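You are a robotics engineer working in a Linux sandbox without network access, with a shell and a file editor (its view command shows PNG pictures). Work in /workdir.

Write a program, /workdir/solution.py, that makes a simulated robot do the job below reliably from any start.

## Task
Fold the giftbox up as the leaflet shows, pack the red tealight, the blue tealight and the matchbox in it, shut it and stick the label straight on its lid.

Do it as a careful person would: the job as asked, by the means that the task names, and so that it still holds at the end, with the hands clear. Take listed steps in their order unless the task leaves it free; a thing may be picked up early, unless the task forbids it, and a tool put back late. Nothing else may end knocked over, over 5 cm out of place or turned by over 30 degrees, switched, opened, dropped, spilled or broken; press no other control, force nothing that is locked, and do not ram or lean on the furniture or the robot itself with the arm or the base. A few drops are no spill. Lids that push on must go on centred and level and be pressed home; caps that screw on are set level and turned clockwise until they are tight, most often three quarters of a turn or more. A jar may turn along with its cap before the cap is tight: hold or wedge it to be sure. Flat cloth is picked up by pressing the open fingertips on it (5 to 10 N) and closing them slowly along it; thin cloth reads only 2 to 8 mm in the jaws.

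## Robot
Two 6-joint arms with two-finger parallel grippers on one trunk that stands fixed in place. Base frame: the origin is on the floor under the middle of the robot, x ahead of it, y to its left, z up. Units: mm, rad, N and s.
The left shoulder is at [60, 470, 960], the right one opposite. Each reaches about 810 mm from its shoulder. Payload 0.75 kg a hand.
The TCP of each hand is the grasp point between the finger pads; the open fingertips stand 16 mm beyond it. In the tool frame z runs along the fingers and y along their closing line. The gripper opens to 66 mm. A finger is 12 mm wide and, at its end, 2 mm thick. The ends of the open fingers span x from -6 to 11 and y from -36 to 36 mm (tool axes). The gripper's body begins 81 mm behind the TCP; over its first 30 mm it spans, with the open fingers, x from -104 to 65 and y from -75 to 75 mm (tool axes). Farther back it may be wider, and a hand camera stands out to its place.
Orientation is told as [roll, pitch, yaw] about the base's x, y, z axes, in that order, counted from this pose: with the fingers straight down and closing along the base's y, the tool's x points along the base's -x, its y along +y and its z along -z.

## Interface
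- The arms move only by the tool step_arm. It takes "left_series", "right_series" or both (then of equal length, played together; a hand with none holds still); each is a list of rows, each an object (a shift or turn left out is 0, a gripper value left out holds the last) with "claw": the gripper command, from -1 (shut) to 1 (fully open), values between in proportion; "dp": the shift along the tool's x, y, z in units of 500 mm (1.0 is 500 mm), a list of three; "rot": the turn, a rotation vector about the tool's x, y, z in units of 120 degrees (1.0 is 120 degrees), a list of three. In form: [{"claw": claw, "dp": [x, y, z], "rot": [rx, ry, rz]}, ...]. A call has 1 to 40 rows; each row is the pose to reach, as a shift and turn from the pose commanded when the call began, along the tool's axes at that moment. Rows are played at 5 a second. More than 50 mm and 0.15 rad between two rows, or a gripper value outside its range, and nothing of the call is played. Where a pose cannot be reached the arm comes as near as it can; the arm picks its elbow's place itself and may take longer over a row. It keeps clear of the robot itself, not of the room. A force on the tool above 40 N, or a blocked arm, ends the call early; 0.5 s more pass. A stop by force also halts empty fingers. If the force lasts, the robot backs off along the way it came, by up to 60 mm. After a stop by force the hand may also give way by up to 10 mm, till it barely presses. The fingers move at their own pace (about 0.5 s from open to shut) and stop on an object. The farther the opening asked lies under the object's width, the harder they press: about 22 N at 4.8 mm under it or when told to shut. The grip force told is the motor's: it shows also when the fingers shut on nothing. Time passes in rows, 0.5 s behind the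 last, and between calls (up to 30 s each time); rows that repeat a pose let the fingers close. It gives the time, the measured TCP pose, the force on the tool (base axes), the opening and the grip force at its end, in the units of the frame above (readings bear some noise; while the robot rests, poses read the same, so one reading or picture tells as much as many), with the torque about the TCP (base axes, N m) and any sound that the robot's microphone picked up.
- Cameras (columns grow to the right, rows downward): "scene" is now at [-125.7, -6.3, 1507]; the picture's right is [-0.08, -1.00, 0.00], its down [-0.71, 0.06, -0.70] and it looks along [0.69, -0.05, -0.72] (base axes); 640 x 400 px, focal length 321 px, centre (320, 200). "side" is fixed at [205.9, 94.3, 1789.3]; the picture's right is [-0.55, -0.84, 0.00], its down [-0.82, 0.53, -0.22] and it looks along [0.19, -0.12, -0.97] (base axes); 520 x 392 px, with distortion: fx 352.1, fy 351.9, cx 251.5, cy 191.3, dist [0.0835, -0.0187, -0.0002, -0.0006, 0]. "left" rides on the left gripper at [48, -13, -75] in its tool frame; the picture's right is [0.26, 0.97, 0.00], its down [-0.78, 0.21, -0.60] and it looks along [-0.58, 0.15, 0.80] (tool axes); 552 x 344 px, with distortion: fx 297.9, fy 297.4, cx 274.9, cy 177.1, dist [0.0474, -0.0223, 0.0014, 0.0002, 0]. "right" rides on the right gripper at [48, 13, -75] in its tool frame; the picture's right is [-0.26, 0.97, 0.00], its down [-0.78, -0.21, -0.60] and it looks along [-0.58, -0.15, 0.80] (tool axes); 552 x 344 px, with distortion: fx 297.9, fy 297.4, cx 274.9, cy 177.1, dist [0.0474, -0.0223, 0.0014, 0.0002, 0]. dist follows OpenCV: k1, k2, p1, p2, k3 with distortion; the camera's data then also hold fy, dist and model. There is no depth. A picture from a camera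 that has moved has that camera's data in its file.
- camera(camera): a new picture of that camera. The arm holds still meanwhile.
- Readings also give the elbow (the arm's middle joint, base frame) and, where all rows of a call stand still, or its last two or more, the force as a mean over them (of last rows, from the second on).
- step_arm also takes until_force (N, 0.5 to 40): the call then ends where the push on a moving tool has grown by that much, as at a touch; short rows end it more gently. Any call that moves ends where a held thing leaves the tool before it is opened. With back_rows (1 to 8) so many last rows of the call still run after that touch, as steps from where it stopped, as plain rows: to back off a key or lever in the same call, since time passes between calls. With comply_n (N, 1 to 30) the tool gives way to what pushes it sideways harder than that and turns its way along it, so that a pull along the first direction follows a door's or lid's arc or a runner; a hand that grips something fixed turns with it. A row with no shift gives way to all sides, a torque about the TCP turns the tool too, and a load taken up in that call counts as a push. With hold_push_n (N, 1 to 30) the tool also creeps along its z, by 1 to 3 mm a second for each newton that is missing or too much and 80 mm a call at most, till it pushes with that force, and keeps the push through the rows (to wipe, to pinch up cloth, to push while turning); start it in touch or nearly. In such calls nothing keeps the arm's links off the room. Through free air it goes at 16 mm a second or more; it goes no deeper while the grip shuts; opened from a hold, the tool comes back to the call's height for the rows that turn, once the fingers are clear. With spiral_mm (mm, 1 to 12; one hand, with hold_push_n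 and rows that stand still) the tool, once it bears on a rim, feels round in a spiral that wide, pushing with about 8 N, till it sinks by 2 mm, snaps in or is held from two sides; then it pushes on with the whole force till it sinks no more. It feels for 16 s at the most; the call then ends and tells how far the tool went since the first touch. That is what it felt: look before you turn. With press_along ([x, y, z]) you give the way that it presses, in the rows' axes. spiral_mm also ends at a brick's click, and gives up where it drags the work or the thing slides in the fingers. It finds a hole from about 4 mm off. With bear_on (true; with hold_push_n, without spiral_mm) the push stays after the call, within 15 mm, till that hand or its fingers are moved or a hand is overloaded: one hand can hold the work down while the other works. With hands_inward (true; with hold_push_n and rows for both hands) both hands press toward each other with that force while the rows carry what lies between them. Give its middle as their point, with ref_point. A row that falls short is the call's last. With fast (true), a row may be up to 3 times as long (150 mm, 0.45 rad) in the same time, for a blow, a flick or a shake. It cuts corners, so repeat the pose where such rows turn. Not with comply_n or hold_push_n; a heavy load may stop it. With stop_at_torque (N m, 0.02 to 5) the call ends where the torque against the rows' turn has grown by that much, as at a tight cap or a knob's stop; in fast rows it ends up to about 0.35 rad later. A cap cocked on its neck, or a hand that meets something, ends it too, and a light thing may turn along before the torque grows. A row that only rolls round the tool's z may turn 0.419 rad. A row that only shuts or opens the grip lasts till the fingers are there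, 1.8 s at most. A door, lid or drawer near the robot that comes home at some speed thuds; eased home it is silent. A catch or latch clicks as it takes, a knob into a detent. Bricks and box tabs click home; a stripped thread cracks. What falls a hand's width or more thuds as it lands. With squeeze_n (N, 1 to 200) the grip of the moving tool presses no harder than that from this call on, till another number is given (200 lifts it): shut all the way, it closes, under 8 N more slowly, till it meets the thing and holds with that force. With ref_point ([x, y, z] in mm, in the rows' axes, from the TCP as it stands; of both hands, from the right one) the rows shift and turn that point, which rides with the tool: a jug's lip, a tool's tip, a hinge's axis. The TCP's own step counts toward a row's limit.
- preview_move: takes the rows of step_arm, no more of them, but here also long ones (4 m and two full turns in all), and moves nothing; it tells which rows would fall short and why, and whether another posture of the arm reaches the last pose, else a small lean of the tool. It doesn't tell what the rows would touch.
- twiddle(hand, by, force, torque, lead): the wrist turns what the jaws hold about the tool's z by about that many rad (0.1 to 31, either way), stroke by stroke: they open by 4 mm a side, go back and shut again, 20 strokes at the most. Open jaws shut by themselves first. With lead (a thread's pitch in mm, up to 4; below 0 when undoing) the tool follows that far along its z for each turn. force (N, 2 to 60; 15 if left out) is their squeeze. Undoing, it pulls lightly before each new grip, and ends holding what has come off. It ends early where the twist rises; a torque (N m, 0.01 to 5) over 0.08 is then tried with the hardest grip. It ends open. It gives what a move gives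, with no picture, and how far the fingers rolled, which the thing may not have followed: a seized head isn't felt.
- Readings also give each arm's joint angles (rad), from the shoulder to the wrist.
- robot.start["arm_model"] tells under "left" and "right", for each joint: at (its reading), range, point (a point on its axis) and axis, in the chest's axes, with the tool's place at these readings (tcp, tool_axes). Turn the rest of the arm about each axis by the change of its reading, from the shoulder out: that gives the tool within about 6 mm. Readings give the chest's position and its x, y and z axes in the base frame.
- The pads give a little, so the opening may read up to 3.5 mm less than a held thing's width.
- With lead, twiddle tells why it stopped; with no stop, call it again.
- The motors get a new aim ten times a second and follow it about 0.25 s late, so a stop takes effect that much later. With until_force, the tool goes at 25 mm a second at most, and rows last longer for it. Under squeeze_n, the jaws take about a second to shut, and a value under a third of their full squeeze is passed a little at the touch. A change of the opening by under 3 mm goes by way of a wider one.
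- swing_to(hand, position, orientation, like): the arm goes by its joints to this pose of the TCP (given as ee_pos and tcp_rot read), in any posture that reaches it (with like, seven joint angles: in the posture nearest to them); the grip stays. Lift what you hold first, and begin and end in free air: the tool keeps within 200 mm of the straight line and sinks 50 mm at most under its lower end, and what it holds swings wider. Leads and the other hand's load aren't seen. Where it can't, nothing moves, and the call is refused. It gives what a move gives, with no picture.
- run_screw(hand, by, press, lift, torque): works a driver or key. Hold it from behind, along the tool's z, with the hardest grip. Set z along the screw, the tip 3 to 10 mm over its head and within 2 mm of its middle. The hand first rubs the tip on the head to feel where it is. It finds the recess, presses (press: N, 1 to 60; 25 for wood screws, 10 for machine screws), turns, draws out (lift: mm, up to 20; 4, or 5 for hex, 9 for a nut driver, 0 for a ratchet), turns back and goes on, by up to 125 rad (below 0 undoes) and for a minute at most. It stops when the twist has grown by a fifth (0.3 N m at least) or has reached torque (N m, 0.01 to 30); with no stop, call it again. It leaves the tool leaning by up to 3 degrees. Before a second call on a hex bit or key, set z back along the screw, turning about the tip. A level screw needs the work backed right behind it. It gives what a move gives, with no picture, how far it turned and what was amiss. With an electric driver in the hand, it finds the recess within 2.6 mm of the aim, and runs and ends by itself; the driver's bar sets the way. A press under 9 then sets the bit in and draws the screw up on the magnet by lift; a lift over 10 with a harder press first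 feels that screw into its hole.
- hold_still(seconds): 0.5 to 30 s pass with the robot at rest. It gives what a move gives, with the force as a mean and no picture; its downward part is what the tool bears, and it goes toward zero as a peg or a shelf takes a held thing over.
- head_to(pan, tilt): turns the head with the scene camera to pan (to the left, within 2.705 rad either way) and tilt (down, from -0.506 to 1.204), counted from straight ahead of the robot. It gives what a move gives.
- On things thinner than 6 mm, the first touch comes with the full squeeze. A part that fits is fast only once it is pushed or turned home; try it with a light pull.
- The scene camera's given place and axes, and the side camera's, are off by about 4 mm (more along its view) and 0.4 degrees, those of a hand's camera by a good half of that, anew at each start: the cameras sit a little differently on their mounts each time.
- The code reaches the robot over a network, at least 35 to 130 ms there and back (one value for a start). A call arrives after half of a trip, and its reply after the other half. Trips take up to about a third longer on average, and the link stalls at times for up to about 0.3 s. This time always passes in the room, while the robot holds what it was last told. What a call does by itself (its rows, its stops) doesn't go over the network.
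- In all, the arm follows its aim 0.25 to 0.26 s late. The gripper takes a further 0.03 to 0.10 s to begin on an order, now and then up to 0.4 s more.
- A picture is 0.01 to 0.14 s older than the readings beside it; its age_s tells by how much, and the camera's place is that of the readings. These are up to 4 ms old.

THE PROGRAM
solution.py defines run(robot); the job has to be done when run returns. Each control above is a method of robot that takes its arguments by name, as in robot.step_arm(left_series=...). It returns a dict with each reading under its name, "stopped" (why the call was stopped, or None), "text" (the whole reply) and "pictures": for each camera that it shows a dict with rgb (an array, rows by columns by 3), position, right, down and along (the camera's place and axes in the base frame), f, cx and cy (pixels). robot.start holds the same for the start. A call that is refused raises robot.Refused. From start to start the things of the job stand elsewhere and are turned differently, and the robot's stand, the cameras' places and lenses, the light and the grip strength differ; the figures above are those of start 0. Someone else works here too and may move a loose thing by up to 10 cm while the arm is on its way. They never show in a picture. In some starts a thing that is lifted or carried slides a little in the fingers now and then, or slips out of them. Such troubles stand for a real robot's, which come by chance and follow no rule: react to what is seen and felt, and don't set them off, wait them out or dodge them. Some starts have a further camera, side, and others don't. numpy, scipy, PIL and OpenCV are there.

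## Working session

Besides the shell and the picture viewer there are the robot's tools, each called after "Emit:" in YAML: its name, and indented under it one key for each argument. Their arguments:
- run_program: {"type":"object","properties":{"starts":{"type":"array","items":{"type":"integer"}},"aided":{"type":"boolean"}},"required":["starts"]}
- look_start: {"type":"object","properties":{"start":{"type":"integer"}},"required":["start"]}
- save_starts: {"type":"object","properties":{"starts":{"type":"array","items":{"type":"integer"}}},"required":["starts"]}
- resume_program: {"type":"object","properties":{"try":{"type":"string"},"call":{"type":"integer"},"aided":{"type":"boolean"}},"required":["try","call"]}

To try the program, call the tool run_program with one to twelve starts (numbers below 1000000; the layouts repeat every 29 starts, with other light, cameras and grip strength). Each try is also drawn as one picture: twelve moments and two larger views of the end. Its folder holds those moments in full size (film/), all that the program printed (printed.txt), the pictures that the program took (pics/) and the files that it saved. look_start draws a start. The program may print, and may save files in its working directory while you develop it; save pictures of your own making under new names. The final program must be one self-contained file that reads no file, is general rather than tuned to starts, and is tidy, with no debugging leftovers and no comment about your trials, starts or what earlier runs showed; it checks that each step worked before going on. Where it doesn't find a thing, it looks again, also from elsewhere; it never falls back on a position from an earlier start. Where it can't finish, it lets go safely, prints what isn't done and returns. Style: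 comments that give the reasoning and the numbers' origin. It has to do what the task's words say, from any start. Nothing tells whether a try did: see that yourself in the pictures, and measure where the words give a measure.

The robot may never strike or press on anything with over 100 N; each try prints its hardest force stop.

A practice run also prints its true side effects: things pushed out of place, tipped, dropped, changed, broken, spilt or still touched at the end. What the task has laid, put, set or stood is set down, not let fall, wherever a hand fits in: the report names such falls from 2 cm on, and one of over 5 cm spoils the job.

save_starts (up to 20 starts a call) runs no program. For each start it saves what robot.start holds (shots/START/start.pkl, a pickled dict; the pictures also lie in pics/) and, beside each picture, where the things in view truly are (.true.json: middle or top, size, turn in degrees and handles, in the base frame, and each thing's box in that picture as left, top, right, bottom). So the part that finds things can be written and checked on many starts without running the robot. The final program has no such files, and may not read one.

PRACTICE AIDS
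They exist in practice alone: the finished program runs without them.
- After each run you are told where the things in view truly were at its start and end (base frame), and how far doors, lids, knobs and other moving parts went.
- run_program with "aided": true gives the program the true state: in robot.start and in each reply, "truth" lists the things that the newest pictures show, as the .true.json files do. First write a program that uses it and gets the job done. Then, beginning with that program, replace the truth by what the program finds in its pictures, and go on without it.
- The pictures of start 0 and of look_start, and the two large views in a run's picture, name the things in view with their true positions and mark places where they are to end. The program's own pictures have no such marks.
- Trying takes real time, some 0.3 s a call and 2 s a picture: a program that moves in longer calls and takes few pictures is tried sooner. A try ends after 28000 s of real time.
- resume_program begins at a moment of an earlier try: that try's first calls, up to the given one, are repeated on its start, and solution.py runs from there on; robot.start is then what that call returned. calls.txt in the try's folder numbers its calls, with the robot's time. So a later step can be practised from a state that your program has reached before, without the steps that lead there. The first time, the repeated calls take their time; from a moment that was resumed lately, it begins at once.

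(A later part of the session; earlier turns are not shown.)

Emit:
run_program:
  starts: [0,6,28,25,8,18,24,7,11,17,23,2]
  aided: true

```text
start 0: the program ran to its end; ended at 416 s after 200 calls; force stops 0; side effects: none; picture: runs/099_start0/film.png
truly, at the start (base frame, mm): giftbox middle [510.0, -13.0, 749.0], turned 98.0 degrees; red tealight middle [577.0, 289.0, 759.0], turned -107.0 degrees; giftbox inside top [506.0, -13.0, 750.0], turned 98.0 degrees; blue tealight middle [284.0, 236.0, 759.0], turned 162.0 degrees; matchbox middle [451.0, 372.0, 756.0], turned -134.0 degrees; label middle [443.0, -305.0, 823.0], turned -90.0 degrees; giftbox tuck flap middle [309.0, -41.0, 749.0], turned to -0.0 degrees (shut 90.0, open 0.0); giftbox lid middle [373.0, -32.0, 749.0], turned to -0.0 degrees (shut 90.0, open 0.0); giftbox right inner wall middle [484.0, 176.0, 749.0], turned to -0.0 degrees (shut 90.0, open 0.0); giftbox right wall top middle [487.0, 151.0, 749.0], turned to -0.0 degrees (shut 90.0, open 0.0); giftbox right back ear middle [425.0, 109.0, 749.0], turned to 0.0 degrees (shut 90.0, open 0.0); giftbox right lid wing middle [355.0, 91.0, 749.0], turned to 0.0 degrees (shut 90.0, open 0.0); giftbox right outer wall middle [491.0, 125.0, 749.0], turned to 0.0 degrees (shut 90.0, open 0.0); giftbox back wall middle [441.0, -22.0, 749.0], turned to -0.0 degrees (shut 90.0, open 0.0); giftbox left lid wing middle [389.0, -155.0, 749.0], turned to 0.0 degrees (shut 90.0, open 0.0); green project board middle [454.0, 0.0, 744.0], turned -90.0 degrees
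truly, at the end (base frame, mm): giftbox middle [423.0, 13.0, 749.0], turned -166.0 degrees; red tealight middle [574.0, 323.0, 759.0], turned -107.0 degrees; giftbox inside top [424.0, 10.0, 750.0], turned -166.0 degrees; blue tealight middle [334.0, 430.0, 751.0], turned 162.0 degrees; matchbox middle [451.0, 372.0, 756.0], turned -134.0 degrees; label middle [443.0, -305.0, 823.0], turned -90.0 degrees; label feeder middle [495.0, -305.0, 785.0], turned -90.0 degrees; giftbox right lid wing middle [336.0, -152.0, 749.0], turned to 0.5 degrees (shut 90.0, open 0.0); giftbox tuck flap middle [472.0, -184.0, 749.0], turned to -0.0 degrees (shut 90.0, open 0.0); giftbox lid middle [456.0, -120.0, 749.0], turned to 0.0 degrees (shut 90.0, open 0.0); giftbox right back ear middle [311.0, -84.0, 749.0], turned to 0.5 degrees (shut 90.0, open 0.0); giftbox front wall middle [407.0, 81.0, 750.0], turned to 0.7 degrees (shut 90.0, open 0.0); giftbox right front ear middle [278.0, 47.0, 750.0], turned to 0.0 degrees (shut 90.0, open 0.0); giftbox left front ear middle [536.0, 111.0, 749.0], turned to -0.5 degrees (shut 90.0, open 0.0); giftbox back wall middle [440.0, -54.0, 749.0], turned to 0.2 degrees (shut 90.0, open 0.0); giftbox right inner wall middle [238.0, -32.0, 750.0], turned to 0.4 degrees (shut 90.0, open 0.0)
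truly, parts that move: giftbox tuck flap turns from 90 (shut) to 0 (open) degrees: -0 at the start, -0 to -0 on the way, -0 at the end; giftbox lid turns from 90 (shut) to 0 (open) degrees: -0 at the start, -0 to 0.1 on the way, 0 at the end; giftbox right inner wall turns from 90 (shut) to 0 (open) degrees: -0 at the start, -0 to 1 on the way, 0.4 at the end; giftbox right wall top turns from 90 (shut) to 0 (open) degrees: -0 at the start, -0 to 0.8 on the way, 0.4 at the end; giftbox right back ear turns from 90 (shut) to 0 (open) degrees: 0 at the start, 0 to 0.6 on the way, 0.5 at the end; giftbox right lid wing turns from 90 (shut) to 0 (open) degrees: 0 at the start, 0 to 0.5 on the way, 0.5 at the end; giftbox right outer wall turns from 90 (shut) to 0 (open) degrees: 0 at the start, 0 to 0.7 on the way, 0.1 at the end; giftbox back wall turns from 90 (shut) to 0 (open) degrees: -0 at the start, -0 to 1.3 on the way, 0.2 at the end
UNDONE laying out the blank, raising the walls, folding the ears in, folding the side walls, packing, shutting the box, labelling (the blank could not be turned round) 200
n 200 robot 416 cpu 44 real 604

start 6: the program ran to its end; ended at 142 s after 91 calls; force stops 0; side effects: none; picture: runs/099_start6/film.png
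truly, at the start (base frame, mm): giftbox middle [289.0, 0.0, 749.0], turned -90.0 degrees; red tealight middle [374.0, 352.0, 759.0], turned 93.0 degrees; giftbox inside top [293.0, 0.0, 750.0], turned -90.0 degrees; blue tealight middle [518.0, 350.0, 759.0], turned -97.0 degrees; matchbox middle [477.0, 219.0, 756.0], turned 118.0 degrees; label middle [343.0, -305.0, 823.0], turned -90.0 degrees; giftbox left inner wall middle [289.0, 190.0, 749.0], turned to -0.0 degrees (shut 90.0, open 0.0); giftbox left wall top middle [289.0, 165.0, 749.0], turned to -0.0 degrees (shut 90.0, open 0.0); giftbox left back ear middle [357.0, 133.0, 749.0], turned to 0.0 degrees (shut 90.0, open 0.0); giftbox left outer wall middle [289.0, 139.0, 749.0], turned to 0.0 degrees (shut 90.0, open 0.0); giftbox left lid wing middle [428.0, 124.0, 749.0], turned to 0.0 degrees (shut 90.0, open 0.0); giftbox front wall middle [220.0, 0.0, 749.0], turned to 0.0 degrees (shut 90.0, open 0.0); giftbox left front ear middle [221.0, 133.0, 749.0], turned to -0.0 degrees (shut 90.0, open 0.0); giftbox back wall middle [359.0, 0.0, 749.0], turned to -0.0 degrees (shut 90.0, open 0.0); green project board middle [354.0, 0.0, 744.0], turned -90.0 degrees; giftbox right outer wall middle [289.0, -139.0, 749.0], turned to 0.0 degrees (shut 90.0, open 0.0)
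truly, at the end (base frame, mm): giftbox middle [289.0, 0.0, 749.0], turned -90.0 degrees; red tealight middle [374.0, 352.0, 759.0], turned 93.0 degrees; giftbox inside top [293.0, 0.0, 750.0], turned -90.0 degrees; blue tealight middle [518.0, 350.0, 759.0], turned -97.0 degrees; matchbox middle [466.0, 423.0, 748.0], turned 118.0 degrees; label middle [343.0, -305.0, 823.0], turned -90.0 degrees; label feeder middle [395.0, -305.0, 785.0], turned -90.0 degrees; giftbox right inner wall middle [289.0, -190.0, 749.0], turned to 0.0 degrees (shut 90.0, open 0.0); giftbox left inner wall middle [289.0, 190.0, 749.0], turned to -0.0 degrees (shut 90.0, open 0.0); giftbox right wall top middle [289.0, -165.0, 749.0], turned to -0.0 degrees (shut 90.0, open 0.0); giftbox left wall top middle [289.0, 165.0, 749.0], turned to -0.0 degrees (shut 90.0, open 0.0); giftbox right outer wall middle [289.0, -139.0, 749.0], turned to -0.0 degrees (shut 90.0, open 0.0); giftbox right back ear middle [357.0, -133.0, 749.0], turned to 0.0 degrees (shut 90.0, open 0.0); giftbox left outer wall middle [289.0, 139.0, 749.0], turned to -0.0 degrees (shut 90.0, open 0.0); giftbox left back ear middle [357.0, 133.0, 749.0], turned to 0.0 degrees (shut 90.0, open 0.0); giftbox right front ear middle [221.0, -133.0, 749.0], turned to -0.0 degrees (shut 90.0, open 0.0)
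truly, parts that move: giftbox left inner wall turns from 90 (shut) to 0 (open) degrees: -0 at the start, -0 to -0 on the way, -0 at the end; giftbox left wall top turns from 90 (shut) to 0 (open) degrees: -0 at the start, -0 to -0 on the way, -0 at the end; giftbox left back ear turns from 90 (shut) to 0 (open) degrees: 0 at the start, 0 to 0 on the way, 0 at the end; giftbox left outer wall turns from 90 (shut) to 0 (open) degrees: 0 at the start, 0 to 0 on the way, -0 at the end; giftbox left lid wing turns from 90 (shut) to 0 (open) degrees: 0 at the start, 0 to 0 on the way, 0 at the end; giftbox front wall turns from 90 (shut) to 0 (open) degrees: 0 at the start, 0 to 0 on the way, 0 at the end; giftbox left front ear turns from 90 (shut) to 0 (open) degrees: -0 at the start, -0 to -0 on the way, -0 at the end; giftbox back wall turns from 90 (shut) to 0 (open) degrees: -0 at the start, -0 to -0 on the way, -0 at the end
66 MISHAP travel out of reach t106 l e[0. 0. 0.] F[0 3 2] o66.2 | 
67 FAR unseen mat 0.80 d[0.9 0.3 0. ] y0 tilt 0 t106 l e[0. 0. 0.] F[0 3 2] o66.2 | 
73 FAR unseen mat 1.06 d[-233.1  -24.7    4. ] y62 tilt 0 t120 l e[-0.1  0.7  1.6] F[1 4 1] o66.2 | 
75 FAR unseen mat 0.77 d[-233.1  -24.7    4. ] y62 tilt 0 t122 l e[ 0.9 -1.3 -0.2] F[-4 -3 -1] o66.2 | 
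77 FAR unseen mat 1.07 d[-233.1  -24.7    4. ] y62 tilt 0 t124 l e[-0.7  1.1  0.5] F[-3 -5 -1] o66.2 | 
79 FAR unseen mat 1.05 d[-233.1  -24.7    4. ] y62 tilt 0 t125 l e[-1.3  0.9 -0.3] F[ 3  5 -1] o66.2 | 
81 FAR unseen mat 1.07 d[-233.1  -24.7    4. ] y62 tilt 0 t127 l e[-0.8  0.8  0.5] F[ 0  5 -1] o66.2 | 
83 FAR unseen mat 1.06 d[-233.1  -24.7    4. ] y62 tilt 0 t128 l e[0.9 0.4 0.7] F[2 3 0] o66.2 | 
85 FAR unseen mat 0.76 d[-233.1  -24.7    4. ] y62 tilt 0 t130 l e[ 0.8  0.5 -2.3] F[-4 -2  0] o66.2 | 
87 FAR unseen mat 0.76 d[-233.1  -24.7    4. ] y62 tilt 0 t132 l e[-0.9 -1.1  2.7] F[-6 -2 -1] o66.2 | 
UNDONE laying out the blank, raising the walls, folding the ears in, folding the side walls, packing, shutting the box, labelling (the matchbox is nowhere to be seen) 91
n 91 robot 142 cpu 10 real 190

start 28: the program ran to its end; ended at 1512 s after 720 calls; force stops 0; side effects: none; picture: runs/099_start28/film.png
truly, at the start (base frame, mm): giftbox middle [289.0, 0.0, 749.0], turned -90.0 degrees; red tealight middle [455.0, 377.0, 759.0], turned 54.0 degrees; giftbox inside top [293.0, 0.0, 750.0], turned -90.0 degrees; blue tealight middle [539.0, 277.0, 757.0], turned -92.0 degrees; matchbox middle [388.0, 208.0, 756.0], turned 27.0 degrees; label middle [343.0, -305.0, 823.0], turned -90.0 degrees; giftbox right outer wall middle [289.0, -139.0, 749.0], turned to 0.0 degrees (shut 90.0, open 0.0); giftbox front wall middle [220.0, 0.0, 749.0], turned to 0.0 degrees (shut 90.0, open 0.0); giftbox back wall middle [359.0, 0.0, 749.0], turned to -0.0 degrees (shut 90.0, open 0.0); giftbox right front ear middle [221.0, -133.0, 749.0], turned to -0.0 degrees (shut 90.0, open 0.0); giftbox right back ear middle [357.0, -133.0, 749.0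], turned to 0.0 degrees (shut 90.0, open 0.0); green project board middle [354.0, 0.0, 744.0], turned -90.0 degrees; giftbox right wall top middle [289.0, -165.0, 749.0], turned to -0.0 degrees (shut 90.0, open 0.0); giftbox left inner wall middle [289.0, 190.0, 749.0], turned to -0.0 degrees (shut 90.0, open 0.0); giftbox left wall top middle [289.0, 165.0, 749.0], turned to -0.0 degrees (shut 90.0, open 0.0); giftbox left outer wall middle [289.0, 139.0, 749.0], turned to 0.0 degrees (shut 90.0, open 0.0)
truly, at the end (base frame, mm): giftbox middle [377.0, 76.0, 749.0], turned -90.0 degrees; giftbox inside top [381.0, 76.0, 750.0], turned -90.0 degrees; blue tealight middle [379.0, 20.0, 761.0], turned -168.0 degrees; matchbox middle [382.0, 79.0, 758.0], turned -4.0 degrees; label middle [381.0, 57.0, 795.0], turned -88.0 degrees; label feeder middle [396.0, -305.0, 785.0], turned -90.0 degrees; giftbox left wall top middle [376.0, 190.0, 796.0], turned to 89.8 degrees (shut 90.0, open 0.0); giftbox left front ear middle [347.0, 189.0, 773.0], turned to 89.3 degrees (shut 90.0, open 0.0); giftbox left outer wall middle [376.0, 192.0, 773.0], turned to 89.4 degrees (shut 90.0, open 0.0); giftbox left inner wall middle [376.0, 187.0, 773.0], turned to 89.3 degrees (shut 90.0, open 0.0); giftbox left lid wing middle [375.0, 181.0, 777.0], turned to 98.2 degrees (shut 90.0, open 0.0); giftbox left back ear middle [402.0, 190.0, 770.0], turned to 89.4 degrees (shut 90.0, open 0.0); giftbox lid middle [376.0, 76.0, 794.0], turned to 91.0 degrees (shut 90.0, open 0.0); giftbox front wall middle [328.0, 76.0, 772.0], turned to 83.0 degrees (shut 90.0, open 0.0); giftbox tuck flap middle [332.0, 76.0, 771.0], turned to 88.3 degrees (shut 90.0, open 0.0); giftbox back wall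 middle [422.0, 76.0, 773.0], turned to 91.6 degrees (shut 90.0, open 0.0)
truly, parts that move: giftbox right outer wall turns from 90 (shut) to 0 (open) degrees: 0 at the start, -3.1 to 90.6 on the way, 89.4 at the end; giftbox front wall turns from 90 (shut) to 0 (open) degrees: 0 at the start, 0 to 146.5 on the way, 83 at the end; giftbox back wall turns from 90 (shut) to 0 (open) degrees: -0 at the start, -0.2 to 91.6 on the way, 91.6 at the end; giftbox right front ear turns from 90 (shut) to 0 (open) degrees: -0 at the start, -21.5 to 146.4 on the way, 89.3 at the end; giftbox right back ear turns from 90 (shut) to 0 (open) degrees: 0 at the start, -21.8 to 145.2 on the way, 89.4 at the end; giftbox right wall top turns from 90 (shut) to 0 (open) degrees: -0 at the start, -0.7 to 98.6 on the way, 89.8 at the end; giftbox left inner wall turns from 90 (shut) to 0 (open) degrees: -0 at the start, -0 to 107.8 on the way, 89.3 at the end; giftbox left wall top turns from 90 (shut) to 0 (open) degrees: -0 at the start, -0 to 95.2 on the way, 89.8 at the end
.7 | 
416 FAR ('top', 1) 97/89 t923 r e[0.8 0.7 0.3] F[-2  1 -2] o65.7 | b 88
424 FAR ('top', 1) 98/89 t933 l e[-0.7 -0.1 -0.4] F[-2 -4  0] o66.1 | 
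448 FAR ('top', 1) 97/89 t976 l e[-1.6  1.4 -1.6] F[-1 -4  0] o66.1 | Ltop 29
468 FAR ('top', 1) 97/89 t1016 l e[-0.2  0.6 -1.4] F[ 0 -4  0] o66.1 | Lout 39, b 90, f 92
484 FAR ('top', -1) 98/90 ('top', 1) 97/89 t1048 l e[ 0.1  0.2 -2.6] F[ 0 -3 -1] o65.3 | 
492 FAR ('top', -1) 98/90 ('top', 1) 97/89 t1058 r e[ 3.8 -1.4 -2.6] F[ 0 -1 -2] o65.8 | 
494 FAR ('top', -1) 98/90 ('top', 1) 99/89 t1058 r e[ 3.8 -1.4 -2.6] F[ 0 -1 -2] o65.8 | box off [-1.  -1.3  0.6] t0
514 FAR ('top', -1) 98/90 ('top', 1) 100/89 t1084 l e[-1.3  0.9 -2.1] F[ 0  0 -3] o66.0 | box off [-0.2 -2.   0.7] t0
535 FAR ('top', -1) 98/90 t1112 l e[-1.3  0.2 -2.3] F[ 1  0 -2] o66.2 | box off [-0.1 -2.5  0.4] t0
559 FAR ('top', -1) 99/90 ('top', 1) 101/89 t1149 l e[-0.3 -0.2 -1. ] F[-1 -4 -1] o65.8 | box off [ 1.5 -0.4  0.2] t0
575 FAR ('top', -1) 98/90 ('top', 1) 99/89 t1195 r e[ 0.9 -0.3 -1.1] F[-2  2 -2] o66.1 | Rwing 100
581 FAR ('top', -1) 99/90 ('top', 1) 100/89 t1209 l e[-2.2  0.5 -2.5] F[-1 -2 -1] o66.2 | box off [ 1.7 -0.6 -0. ] t0
605 FAR ('top', -1) 99/90 ('top', 1) 101/89 t1260 l e[-0.9  1.6 -0.8] F[-2 -4 -1] o65.9 | b 92, box off [ 1.7 -0.3 -0.5] t0, lid 9, tuck 33
605 RETRY fold_tuck -1 [28] t1260 l e[-0.9  1.6 -0.8] F[-2 -4 -1] o65.9 | box off [ 1.7 -0.3 -0.5] t0
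623 FAR lid 16/10 ('top', -1) 99/90 ('top', 1) 101/90 t1307 l e[-1.3  0.6 -1. ] F[-2 -4 -1] o66.0 | b 90, box off [ 1.5 -0.4 -0.5] t0, tuck 74
636 FAR ('top', -1) 99/90 ('top', 1) 101/90 t1347 l e[-0.8  0.3 -0.4] F[ 0 -4 -1] o65.7 | Lwing 98, b 92, box off [ 1.2 -0.3 -0.5] t0, lid 6
642 FAR ('top', 1) 100/90 t1356 l e[0.1 4.1 2.5] F[3 4 1] o62.2 | box off [-0.5 -2.3 -0.4] t0, lid 42
653 FAR ('top', 1) 100/90 t1385 l e[-0.   1.6 -0.8] F[-2 -4 -2] o66.1 | box off [ 1.  -1.5 -0.5] t0, lid 87, tuck 91
653 RETRY shut -1 [82] t1385 l e[-0.   1.6 -0.8] F[-2 -4 -2] o66.1 | box off [ 1.  -1.5 -0.5] t0
661 FAR lid 52/87 ('top', 1) 100/90 t1393 l e[ 0.1 -2.1 -1.6] F[ 5  3 -1] o62.0 | box off [-0.6 -3.  -0.4] t0
672 FAR ('top', 1) 100/90 t1420 l e[ 0.   0.2 -1.8] F[-1 -4 -2] o66.0 | box off [ 0.6 -2.1 -0.3] t0
678 FAR ('top', -1) 100/90 ('top', 1) 99/90 t1433 r e[-1.4  1.6  3.3] F[-3  3 -1] o65.5 | box off [-0.  -2.7 -0.1] t0
683 FAR ('top', -1) 100/90 ('top', 1) 102/90 t1442 l e[-0.3  0.4 -1.9] F[-1 -4 -1] o66.0 | box off [ 1.  -1.9 -0.4] t0
DONE 720
n 720 robot 1512 cpu 85 real 2914

start 25: the program ran to its end; ended at 1355 s after 648 calls; force stops 0; side effects: none; picture: runs/099_start25/film.png
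truly, at the start (base frame, mm): giftbox middle [332.0, -121.0, 749.0], turned -90.0 degrees; red tealight middle [548.0, 210.0, 759.0], turned 76.0 degrees; giftbox inside top [336.0, -121.0, 750.0], turned -90.0 degrees; blue tealight middle [297.0, 175.0, 759.0], turned -157.0 degrees; matchbox middle [544.0, 84.0, 756.0], turned 142.0 degrees; label middle [386.0, -426.0, 823.0], turned -90.0 degrees; giftbox right back ear middle [400.0, -253.0, 749.0], turned to 0.0 degrees (shut 90.0, open 0.0); giftbox right lid wing middle [471.0, -245.0, 749.0], turned to 0.0 degrees (shut 90.0, open 0.0); label feeder middle [438.0, -426.0, 785.0], turned -90.0 degrees; giftbox right wall top middle [332.0, -286.0, 749.0], turned to -0.0 degrees (shut 90.0, open 0.0); giftbox right outer wall middle [332.0, -260.0, 749.0], turned to 0.0 degrees (shut 90.0, open 0.0); giftbox right inner wall middle [332.0, -311.0, 749.0], turned to -0.0 degrees (shut 90.0, open 0.0); giftbox back wall middle [401.0, -121.0, 749.0], turned to -0.0 degrees (shut 90.0, open 0.0); giftbox right front ear middle [264.0, -254.0, 749.0], turned to -0.0 degrees (shut 90.0, open 0.0); giftbox lid middle [470.0, -121.0, 749.0], turned to -0.0 degrees (shut 90.0, open 0.0); green project board middle [397.0, -121.0, 744.0], turned -90.0 degrees
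truly, at the end (base frame, mm): giftbox middle [400.0, 8.0, 749.0], turned -90.0 degrees; red tealight middle [405.0, 66.0, 761.0], turned 16.0 degrees; giftbox inside top [404.0, 8.0, 750.0], turned -90.0 degrees; blue tealight middle [401.0, -47.0, 761.0], turned 111.0 degrees; matchbox middle [406.0, 12.0, 758.0], turned 177.0 degrees; label middle [401.0, -10.0, 795.0], turned -89.0 degrees; label feeder middle [440.0, -424.0, 785.0], turned -90.0 degrees; giftbox left wall top middle [401.0, 122.0, 796.0], turned to 88.8 degrees (shut 90.0, open 0.0); giftbox right wall top middle [400.0, -106.0, 796.0], turned to 89.9 degrees (shut 90.0, open 0.0); giftbox left front ear middle [372.0, 122.0, 773.0], turned to 89.3 degrees (shut 90.0, open 0.0); giftbox left outer wall middle [401.0, 124.0, 773.0], turned to 89.4 degrees (shut 90.0, open 0.0); giftbox left inner wall middle [401.0, 119.0, 773.0], turned to 90.3 degrees (shut 90.0, open 0.0); giftbox right front ear middle [370.0, -106.0, 773.0], turned to 89.3 degrees (shut 90.0, open 0.0); giftbox left lid wing middle [401.0, 112.0, 777.0], turned to 100.5 degrees (shut 90.0, open 0.0); giftbox right outer wall middle [400.0, -108.0, 773.0], turned to 89.4 degrees (shut 90.0, open 0.0); giftbox left back ear middle [427.0, 121.0, 770.0], turned to 89.4 degrees (shut 90.0, open 0.0)
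truly, parts that move: giftbox right back ear turns from 90 (shut) to 0 (open) degrees: 0 at the start, -20.2 to 144.5 on the way, 89.4 at the end; giftbox right lid wing turns from 90 (shut) to 0 (open) degrees: 0 at the start, 0 to 172 on the way, 101.7 at the end; giftbox right wall top turns from 90 (shut) to 0 (open) degrees: -0 at the start, -0.7 to 97.2 on the way, 89.9 at the end; giftbox right outer wall turns from 90 (shut) to 0 (open) degrees: 0 at the start, -0.3 to 90.6 on the way, 89.4 at the end; giftbox right inner wall turns from 90 (shut) to 0 (open) degrees: -0 at the start, -0 to 105.9 on the way, 89.2 at the end; giftbox back wall turns from 90 (shut) to 0 (open) degrees: -0 at the start, -0 to 92.2 on the way, 90.9 at the end; giftbox right front ear turns from 90 (shut) to 0 (open) degrees: -0 at the start, -27.7 to 147 on the way, 89.3 at the end; giftbox lid turns from 90 (shut) to 0 (open) degrees: -0 at the start, -2.4 to 91.8 on the way, 91.8 at the end
446 FAR ('top', -1) 96/89 t962 l e[-0.1  1.1 -0.7] F[-2 -4 -1] o65.2 | b 88
454 FAR ('top', -1) 97/89 t972 r e[-0.   0.6 -0.8] F[ 2 -5 -1] o65.8 | 
456 FAR ('top', -1) 95/89 t972 r e[-0.   0.6 -0.8] F[ 2 -5 -1] o65.8 | box off [-0.9 -1.7 -0.2] t0
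478 FAR ('top', -1) 96/89 t1014 l e[-1.3  1.3 -0.9] F[ 0  0 -3] o66.0 | box off [ 0.5 -2.5  0.1] t0
495 FAR ('top', -1) 97/89 t1038 l e[-0.3  0.3 -2.7] F[ 0  0 -3] o66.1 | box off [ 0.3 -1.3 -0. ] t0
519 FAR ('top', -1) 98/89 ('outer', -1) 83/90 t1072 l e[-0.5 -0.3 -0.9] F[-2 -3 -1] o65.3 | 
537 FAR ('top', -1) 97/89 t1119 r e[-0.6  1.3 -0.8] F[ 1 -3 -1] o65.9 | Rwing 102, b 92
543 FAR ('top', -1) 98/89 t1132 l e[-0.1  0.8 -1.9] F[-2 -4 -1] o66.1 | box off [ 1.2 -0.1  0.4] t0
564 FAR ('top', -1) 99/89 t1181 l e[-0.8  0.5 -1.9] F[-2 -3 -1] o65.7 | b 87, box off [ 1.5 -1.2 -0.3] t0, lid 2, tuck 69
576 FAR ('top', -1) 99/89 ('inner', 1) 97/89 t1219 l e[-0.6  0.8 -1.2] F[-2 -5 -2] o65.7 | Lwing 101, b 92, box off [ 1.2 -0.4 -0.3] t0, lid -1
586 FAR ('inner', 1) 96/89 t1232 l e[-0.5  2.5  1.1] F[6 6 0] o62.1 | box off [-2.2 -2.3 -0.3] t0, lid 44
597 FAR ('inner', 1) 97/89 t1261 l e[0.  0.1 0.6] F[-1 -3 -1] o65.9 | 
603 FAR ('top', -1) 100/89 t1275 r e[ 0.1  0.9 -0.9] F[ 2 -5  0] o65.7 | 
608 FAR ('top', -1) 100/89 ('inner', 1) 96/89 t1283 l e[-0.3 -0.4  0.2] F[-1 -4 -1] o65.9 | box off [ 1.3 -0.7 -0.5] t0
DONE 648
n 648 robot 1355 cpu 74 real 2396

start 8: the program ran to its end; ended at 1333 s after 606 calls; force stops 0; side effects: none; picture: runs/099_start8/film.png
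truly, at the start (base frame, mm): giftbox middle [389.0, -100.0, 749.0], turned -90.0 degrees; red tealight middle [297.0, 187.0, 759.0], turned -146.0 degrees; giftbox inside top [393.0, -100.0, 750.0], turned -90.0 degrees; blue tealight middle [607.0, 264.0, 759.0], turned 77.0 degrees; matchbox middle [491.0, 130.0, 756.0], turned 141.0 degrees; label middle [443.0, -405.0, 823.0], turned -90.0 degrees; giftbox right outer wall middle [389.0, -239.0, 749.0], turned to 0.0 degrees (shut 90.0, open 0.0); giftbox right front ear middle [321.0, -233.0, 749.0], turned to -0.0 degrees (shut 90.0, open 0.0); giftbox front wall middle [320.0, -100.0, 749.0], turned to 0.0 degrees (shut 90.0, open 0.0); giftbox right wall top middle [389.0, -265.0, 749.0], turned to -0.0 degrees (shut 90.0, open 0.0); giftbox right back ear middle [457.0, -233.0, 749.0], turned to 0.0 degrees (shut 90.0, open 0.0); giftbox back wall middle [459.0, -100.0, 749.0], turned to -0.0 degrees (shut 90.0, open 0.0); green project board middle [454.0, -100.0, 744.0], turned -90.0 degrees; giftbox right inner wall middle [389.0, -290.0, 749.0], turned to -0.0 degrees (shut 90.0, open 0.0); giftbox right lid wing middle [528.0, -224.0, 749.0], turned to 0.0 degrees (shut 90.0, open 0.0); giftbox lid middle [527.0, -100.0, 749.0], turned to -0.0 degrees (shut 90.0, open 0.0)
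truly, at the end (base frame, mm): giftbox middle [402.0, -6.0, 749.0], turned -87.0 degrees; red tealight middle [403.0, 51.0, 761.0], turned 125.0 degrees; giftbox inside top [406.0, -6.0, 750.0], turned -87.0 degrees; blue tealight middle [408.0, -61.0, 761.0], turned 51.0 degrees; matchbox middle [402.0, -2.0, 758.0], turned 4.0 degrees; label middle [402.0, -25.0, 795.0], turned -85.0 degrees; label feeder middle [497.0, -405.0, 785.0], turned -90.0 degrees; giftbox left wall top middle [395.0, 107.0, 796.0], turned to 90.5 degrees (shut 90.0, open 0.0); giftbox right wall top middle [409.0, -120.0, 796.0], turned to 93.0 degrees (shut 90.0, open 0.0); giftbox right front ear middle [380.0, -121.0, 773.0], turned to 89.3 degrees (shut 90.0, open 0.0); giftbox left front ear middle [366.0, 106.0, 773.0], turned to 89.3 degrees (shut 90.0, open 0.0); giftbox left outer wall middle [395.0, 110.0, 773.0], turned to 89.4 degrees (shut 90.0, open 0.0); giftbox right outer wall middle [409.0, -122.0, 773.0], turned to 89.4 degrees (shut 90.0, open 0.0); giftbox left inner wall middle [395.0, 105.0, 773.0], turned to 88.6 degrees (shut 90.0, open 0.0); giftbox right inner wall middle [408.0, -117.0, 773.0], turned to 86.1 degrees (shut 90.0, open 0.0); giftbox left lid wing middle [395.0, 99.0, 777.0], turned to 96.8 degrees (shut 90.0, open 0.0)
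truly, parts that move: giftbox right outer wall turns from 90 (shut) to 0 (open) degrees: 0 at the start, -0.1 to 90.6 on the way, 89.4 at the end; giftbox right front ear turns from 90 (shut) to 0 (open) degrees: -0 at the start, -27.7 to 147.6 on the way, 89.3 at the end; giftbox front wall turns from 90 (shut) to 0 (open) degrees: 0 at the start, 0 to 149.4 on the way, 84.2 at the end; giftbox right wall top turns from 90 (shut) to 0 (open) degrees: -0 at the start, -0.7 to 93.4 on the way, 93 at the end; giftbox right back ear turns from 90 (shut) to 0 (open) degrees: 0 at the start, -28.7 to 146.1 on the way, 89.4 at the end; giftbox back wall turns from 90 (shut) to 0 (open) degrees: -0 at the start, -0.1 to 152.7 on the way, 91.6 at the end; giftbox right inner wall turns from 90 (shut) to 0 (open) degrees: -0 at the start, -0 to 103.4 on the way, 86.1 at the end; giftbox right lid wing turns from 90 (shut) to 0 (open) degrees: 0 at the start, 0 to 164.2 on the way, 96.8 at the end
397 FAR ('inner', 1) 96/90 t914 l e[ 0.1  0.9 -0.3] F[-3 -4  0] o66.0 | Lout 40, b 90, box off [ 1.4  0.4 -0.2] t0, f 92
413 FAR ('top', -1) 98/90 ('top', 1) 96/89 ('inner', 1) 97/90 t947 l e[-1.1  1.1 -1. ] F[-2 -4  0] o65.8 | box off [ 2.5  0.8 -0.1] t0
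421 FAR ('top', -1) 98/90 t958 r e[-0.2  0.3 -1. ] F[ 1 -4  1] o65.9 | 
423 FAR ('top', -1) 98/90 t958 r e[-0.2  0.3 -1. ] F[ 1 -4  1] o65.9 | box off [-1.3 -0.7  0.1] t0
447 FAR ('top', -1) 97/90 t992 l e[-0.4  0.3 -3.4] F[-1  1 -2] o66.0 | box off [-1.  -1.7  0.3] t0
464 FAR ('top', -1) 97/90 t1018 l e[-0.6  1.2 -2.6] F[-1  0 -2] o66.2 | box off [-0.8 -1.4  0.2] t0
484 FAR ('top', -1) 99/90 ('inner', 1) 96/90 t1050 l e[-0.  -1.  -2.7] F[-2 -5 -2] o66.0 | box off [ 2.3 -0.4 -0.5] t0
499 FAR ('top', -1) 98/90 t1095 r e[ 0.2 -0.1 -1.1] F[ 3 -4 -1] o66.0 | Rwing 97, box off [ 0.3 -1.8  0.6] t0
505 FAR ('top', -1) 99/90 ('inner', 1) 97/90 t1110 l e[ 0.4 -0.8 -2.3] F[-2 -4 -1] o66.1 | box off [ 2.  -0.1  0.2] t0
525 FAR ('top', -1) 100/90 ('inner', 1) 97/86 t1158 l e[ 0.5 -0.3 -1.6] F[-2 -4 -1] o66.0 | box off [ 2.1 -0.2 -0.5] t0, lid 2, tuck 70
539 FAR ('top', -1) 100/90 ('inner', 1) 98/86 t1200 l e[ 0.7 -0.1 -0.8] F[-2 -4 -2] o66.2 | Lwing 97, box off [ 3.1 -0.  -0.1] t0, lid -1
548 FAR ('inner', 1) 97/86 t1212 l e[-0.3  3.8  1.3] F[8 6 1] o62.2 | box off [-1.3 -1.3  0.1] t0, lid 44
559 FAR ('inner', 1) 98/86 t1242 l e[ 0.4 -0.5 -1.3] F[-2 -4 -1] o65.7 | box off [ 2.6 -0.8 -0.5] t0
565 FAR ('top', -1) 100/90 ('inner', 1) 95/86 t1254 r e[ 0.6 -0.2 -1.4] F[ 3 -4  0] o65.8 | box off [ 1.3 -0.7 -0.4] t0
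570 FAR ('top', -1) 101/90 ('inner', 1) 97/86 t1263 l e[-0.5  0.1 -0.8] F[-3 -3  0] o65.7 | box off [ 3.   1.  -0.6] t0
DONE 606
n 606 robot 1333 cpu 69 real 2471

start 18: the program ran to its end; ended at 1438 s after 679 calls; force stops 0; side effects: none; picture: runs/099_start18/film.png
truly, at the start (base frame, mm): giftbox middle [389.0, -50.0, 749.0], turned -90.0 degrees; red tealight middle [645.0, 223.0, 756.0], turned -77.0 degrees; giftbox inside top [393.0, -50.0, 750.0], turned -90.0 degrees; blue tealight middle [434.0, 254.0, 759.0], turned 139.0 degrees; matchbox middle [467.0, 169.0, 756.0], turned 80.0 degrees; label middle [443.0, -355.0, 823.0], turned -90.0 degrees; giftbox left front ear middle [321.0, 83.0, 749.0], turned to -0.0 degrees (shut 90.0, open 0.0); giftbox left inner wall middle [389.0, 140.0, 749.0], turned to -0.0 degrees (shut 90.0, open 0.0); giftbox left wall top middle [389.0, 115.0, 749.0], turned to -0.0 degrees (shut 90.0, open 0.0); giftbox left outer wall middle [389.0, 89.0, 749.0], turned to 0.0 degrees (shut 90.0, open 0.0); giftbox right front ear middle [321.0, -183.0, 749.0], turned to -0.0 degrees (shut 90.0, open 0.0); giftbox left back ear middle [457.0, 83.0, 749.0], turned to 0.0 degrees (shut 90.0, open 0.0); giftbox right outer wall middle [389.0, -189.0, 749.0], turned to 0.0 degrees (shut 90.0, open 0.0); giftbox right wall top middle [389.0, -215.0, 749.0], turned to -0.0 degrees (shut 90.0, open 0.0); giftbox front wall middle [320.0, -50.0, 749.0], turned to 0.0 degrees (shut 90.0, open 0.0); giftbox right inner wall middle [389.0, -240.0, 749.0], turned to -0.0 degrees (shut 90.0, open 0.0)
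truly, at the end (base frame, mm): giftbox middle [398.0, 31.0, 749.0], turned -90.0 degrees; red tealight middle [400.0, 86.0, 761.0], turned -123.0 degrees; giftbox inside top [402.0, 31.0, 750.0], turned -90.0 degrees; blue tealight middle [398.0, -26.0, 761.0], turned 65.0 degrees; matchbox middle [399.0, 30.0, 758.0], turned -1.0 degrees; label middle [399.0, 12.0, 795.0], turned -89.0 degrees; label feeder middle [497.0, -355.0, 785.0], turned -90.0 degrees; giftbox left wall top middle [398.0, 145.0, 796.0], turned to 89.6 degrees (shut 90.0, open 0.0); giftbox left front ear middle [368.0, 145.0, 773.0], turned to 89.3 degrees (shut 90.0, open 0.0); giftbox left outer wall middle [398.0, 147.0, 773.0], turned to 89.4 degrees (shut 90.0, open 0.0); giftbox left inner wall middle [398.0, 142.0, 773.0], turned to 89.5 degrees (shut 90.0, open 0.0); giftbox left lid wing middle [397.0, 138.0, 777.0], turned to 93.8 degrees (shut 90.0, open 0.0); giftbox left back ear middle [424.0, 145.0, 770.0], turned to 89.4 degrees (shut 90.0, open 0.0); giftbox right wall top middle [398.0, -82.0, 796.0], turned to 89.3 degrees (shut 90.0, open 0.0); giftbox right front ear middle [368.0, -82.0, 773.0], turned to 89.3 degrees (shut 90.0, open 0.0); giftbox right outer wall middle [398.0, -85.0, 773.0], turned to 89.4 degrees (shut 90.0, open 0.0)
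truly, parts that move: giftbox left front ear turns from 90 (shut) to 0 (open) degrees: -0 at the start, -14.4 to 148.5 on the way, 89.3 at the end; giftbox left inner wall turns from 90 (shut) to 0 (open) degrees: -0 at the start, -0 to 104.6 on the way, 89.5 at the end; giftbox left wall top turns from 90 (shut) to 0 (open) degrees: -0 at the start, -0 to 91.9 on the way, 89.6 at the end; giftbox left outer wall turns from 90 (shut) to 0 (open) degrees: 0 at the start, 0 to 90.5 on the way, 89.4 at the end; giftbox right front ear turns from 90 (shut) to 0 (open) degrees: -0 at the start, -14.4 to 147.3 on the way, 89.3 at the end; giftbox left back ear turns from 90 (shut) to 0 (open) degrees: 0 at the start, -42.7 to 144.1 on the way, 89.4 at the end; giftbox right outer wall turns from 90 (shut) to 0 (open) degrees: 0 at the start, -0.2 to 90.5 on the way, 89.4 at the end; giftbox right wall top turns from 90 (shut) to 0 (open) degrees: -0 at the start, -0.7 to 97.7 on the way, 89.3 at the end
83 FAR unseen red 0.00 d[3.2 1.2 0. ] tilt 0 t125 l e[-1.3  0.8  0.7] F[ 2  4 -2] o65.4 | 
566 RETRY fold_tuck -1 [28] t1189 l e[-0.7 -0.1 -1.3] F[-1 -4 -1] o66.1 | box off [ 1.3 -0.  -0.4] t0
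584 FAR lid 19/9 t1234 l e[-0.1 -0.7 -0. ] F[-2 -3  0] o66.1 | b 90, tuck 68
614 FAR lid 82/91 t1312 l e[-0.6  1.6  0.4] F[-2 -4 -2] o65.6 | box off [ 2.1 -0.8 -0.3] t0
614 RETRY shut -1 [82] t1312 l e[-0.6  1.6  0.4] F[-2 -4 -2] o65.6 | box off [ 2.1 -0.8 -0.3] t0
621 FAR lid 55/90 tuck 98/89 t1319 l e[ 0.5 -2.6 -3.1] F[6 5 0] o61.5 | box off [ 0.4 -2.1  0. ] t0
DONE 679
n 679 robot 1438 cpu 79 real 2722

start 24: the program ran to its end; ended at 1338 s after 638 calls; force stops 0; side effects: none; picture: runs/099_start24/film.png
truly, at the start (base frame, mm): giftbox middle [392.0, -21.0, 749.0], turned -90.0 degrees; red tealight middle [567.0, 389.0, 759.0], turned 119.0 degrees; giftbox inside top [396.0, -21.0, 750.0], turned -90.0 degrees; blue tealight middle [563.0, 262.0, 759.0], turned 56.0 degrees; matchbox middle [350.0, 247.0, 756.0], turned 88.0 degrees; label middle [487.0, -288.0, 823.0], turned -90.0 degrees; giftbox left inner wall middle [394.0, 169.0, 749.0], turned to -0.0 degrees (shut 90.0, open 0.0); giftbox left wall top middle [393.0, 144.0, 749.0], turned to -0.0 degrees (shut 90.0, open 0.0); giftbox left outer wall middle [393.0, 118.0, 749.0], turned to 0.0 degrees (shut 90.0, open 0.0); giftbox left front ear middle [325.0, 112.0, 749.0], turned to -0.0 degrees (shut 90.0, open 0.0); giftbox left back ear middle [461.0, 111.0, 749.0], turned to 0.0 degrees (shut 90.0, open 0.0); giftbox front wall middle [323.0, -21.0, 749.0], turned to 0.0 degrees (shut 90.0, open 0.0); giftbox right front ear middle [324.0, -154.0, 749.0], turned to 0.0 degrees (shut 90.0, open 0.0); giftbox left lid wing middle [533.0, 102.0, 749.0], turned to 0.0 degrees (shut 90.0, open 0.0); giftbox right outer wall middle [392.0, -161.0, 749.0],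 turned to 0.0 degrees (shut 90.0, open 0.0); giftbox right wall top middle [391.0, -187.0, 749.0], turned to -0.0 degrees (shut 90.0, open 0.0)
truly, at the end (base frame, mm): giftbox middle [423.0, 86.0, 749.0], turned -89.0 degrees; red tealight middle [425.0, 143.0, 761.0], turned 88.0 degrees; giftbox inside top [427.0, 86.0, 750.0], turned -89.0 degrees; blue tealight middle [428.0, 30.0, 761.0], turned 27.0 degrees; matchbox middle [430.0, 90.0, 758.0], turned 4.0 degrees; label middle [426.0, 68.0, 795.0], turned -88.0 degrees; giftbox left wall top middle [421.0, 200.0, 796.0], turned to 90.3 degrees (shut 90.0, open 0.0); giftbox left front ear middle [392.0, 199.0, 773.0], turned to 89.3 degrees (shut 90.0, open 0.0); giftbox left outer wall middle [421.0, 202.0, 773.0], turned to 89.4 degrees (shut 90.0, open 0.0); giftbox left inner wall middle [421.0, 197.0, 773.0], turned to 88.8 degrees (shut 90.0, open 0.0); giftbox left lid wing middle [421.0, 190.0, 777.0], turned to 101.1 degrees (shut 90.0, open 0.0); giftbox left back ear middle [447.0, 200.0, 770.0], turned to 89.4 degrees (shut 90.0, open 0.0); label feeder middle [541.0, -288.0, 785.0], turned -90.0 degrees; giftbox lid middle [423.0, 86.0, 794.0], turned to 91.4 degrees (shut 90.0, open 0.0); giftbox front wall middle [374.0, 85.0, 772.0], turned to 83.3 degrees (shut 90.0, open 0.0); giftbox tuck flap middle [379.0, 85.0, 771.0], turned to 87.9 degrees (shut 90.0, open 0.0)
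truly, parts that move: giftbox left inner wall turns from 90 (shut) to 0 (open) degrees: -0 at the start, -0 to 103.6 on the way, 88.8 at the end; giftbox left wall top turns from 90 (shut) to 0 (open) degrees: -0 at the start, -0 to 97.3 on the way, 90.3 at the end; giftbox left outer wall turns from 90 (shut) to 0 (open) degrees: 0 at the start, 0 to 90.5 on the way, 89.4 at the end; giftbox left front ear turns from 90 (shut) to 0 (open) degrees: -0 at the start, -24.8 to 147.8 on the way, 89.3 at the end; giftbox left back ear turns from 90 (shut) to 0 (open) degrees: 0 at the start, -30.5 to 145.1 on the way, 89.4 at the end; giftbox front wall turns from 90 (shut) to 0 (open) degrees: 0 at the start, 0 to 147.7 on the way, 83.3 at the end; giftbox right front ear turns from 90 (shut) to 0 (open) degrees: 0 at the start, -24.8 to 146.4 on the way, 89.3 at the end; giftbox left lid wing turns from 90 (shut) to 0 (open) degrees: 0 at the start, 0 to 171.9 on the way, 101.1 at the end
63 MISHAP travel out of reach t100 l e[-0.1  0.1 -0.7] F[-1  0 -3] o41.0 | 
66 FAR unseen blu 0.48 d[-6.  -1.2  0. ] tilt 0 t103 l e[-2.9 -1.5  1.1] F[-2 -5  1] o66.0 | 
66 MISHAP set_aside the blue tealight has moved t103 l e[-2.9 -1.5  1.1] F[-2 -5  1] o66.0 | 
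83 MISHAP travel out of reach t125 l e[0. 0. 0.] F[1 2 1] o66.0 | 
84 FAR unseen blu 0.00 d[-4.1  1.2  0. ] tilt 0 t125 l e[0. 0. 0.] F[1 2 1] o66.0 | 
89 MISHAP travel out of reach t137 l e[0. 0. 0.] F[1 2 2] o66.0 | 
90 FAR unseen blu 0.00 d[-16.1 -11.8   0.6] tilt 0 t137 l e[0. 0. 0.] F[1 2 2] o66.0 | 
94 FAR unseen blu 0.00 d[-16.1 -11.8   0.6] tilt 0 t142 l e[-0.9 -0.5  0. ] F[-4 -5  0] o66.0 | 
97 FAR unseen blu 0.00 d[-16.1 -11.8   0.6] tilt 0 t144 l e[-0.3 -0.2  0.7] F[-5 -8 -2] o66.0 | 
447 FAR ('top', -1) 99/90 t967 l e[ 0.6  0.4 -0.5] F[-1 -5 -1] o65.5 | box off [ 1.7  1.1 -0.7] t0
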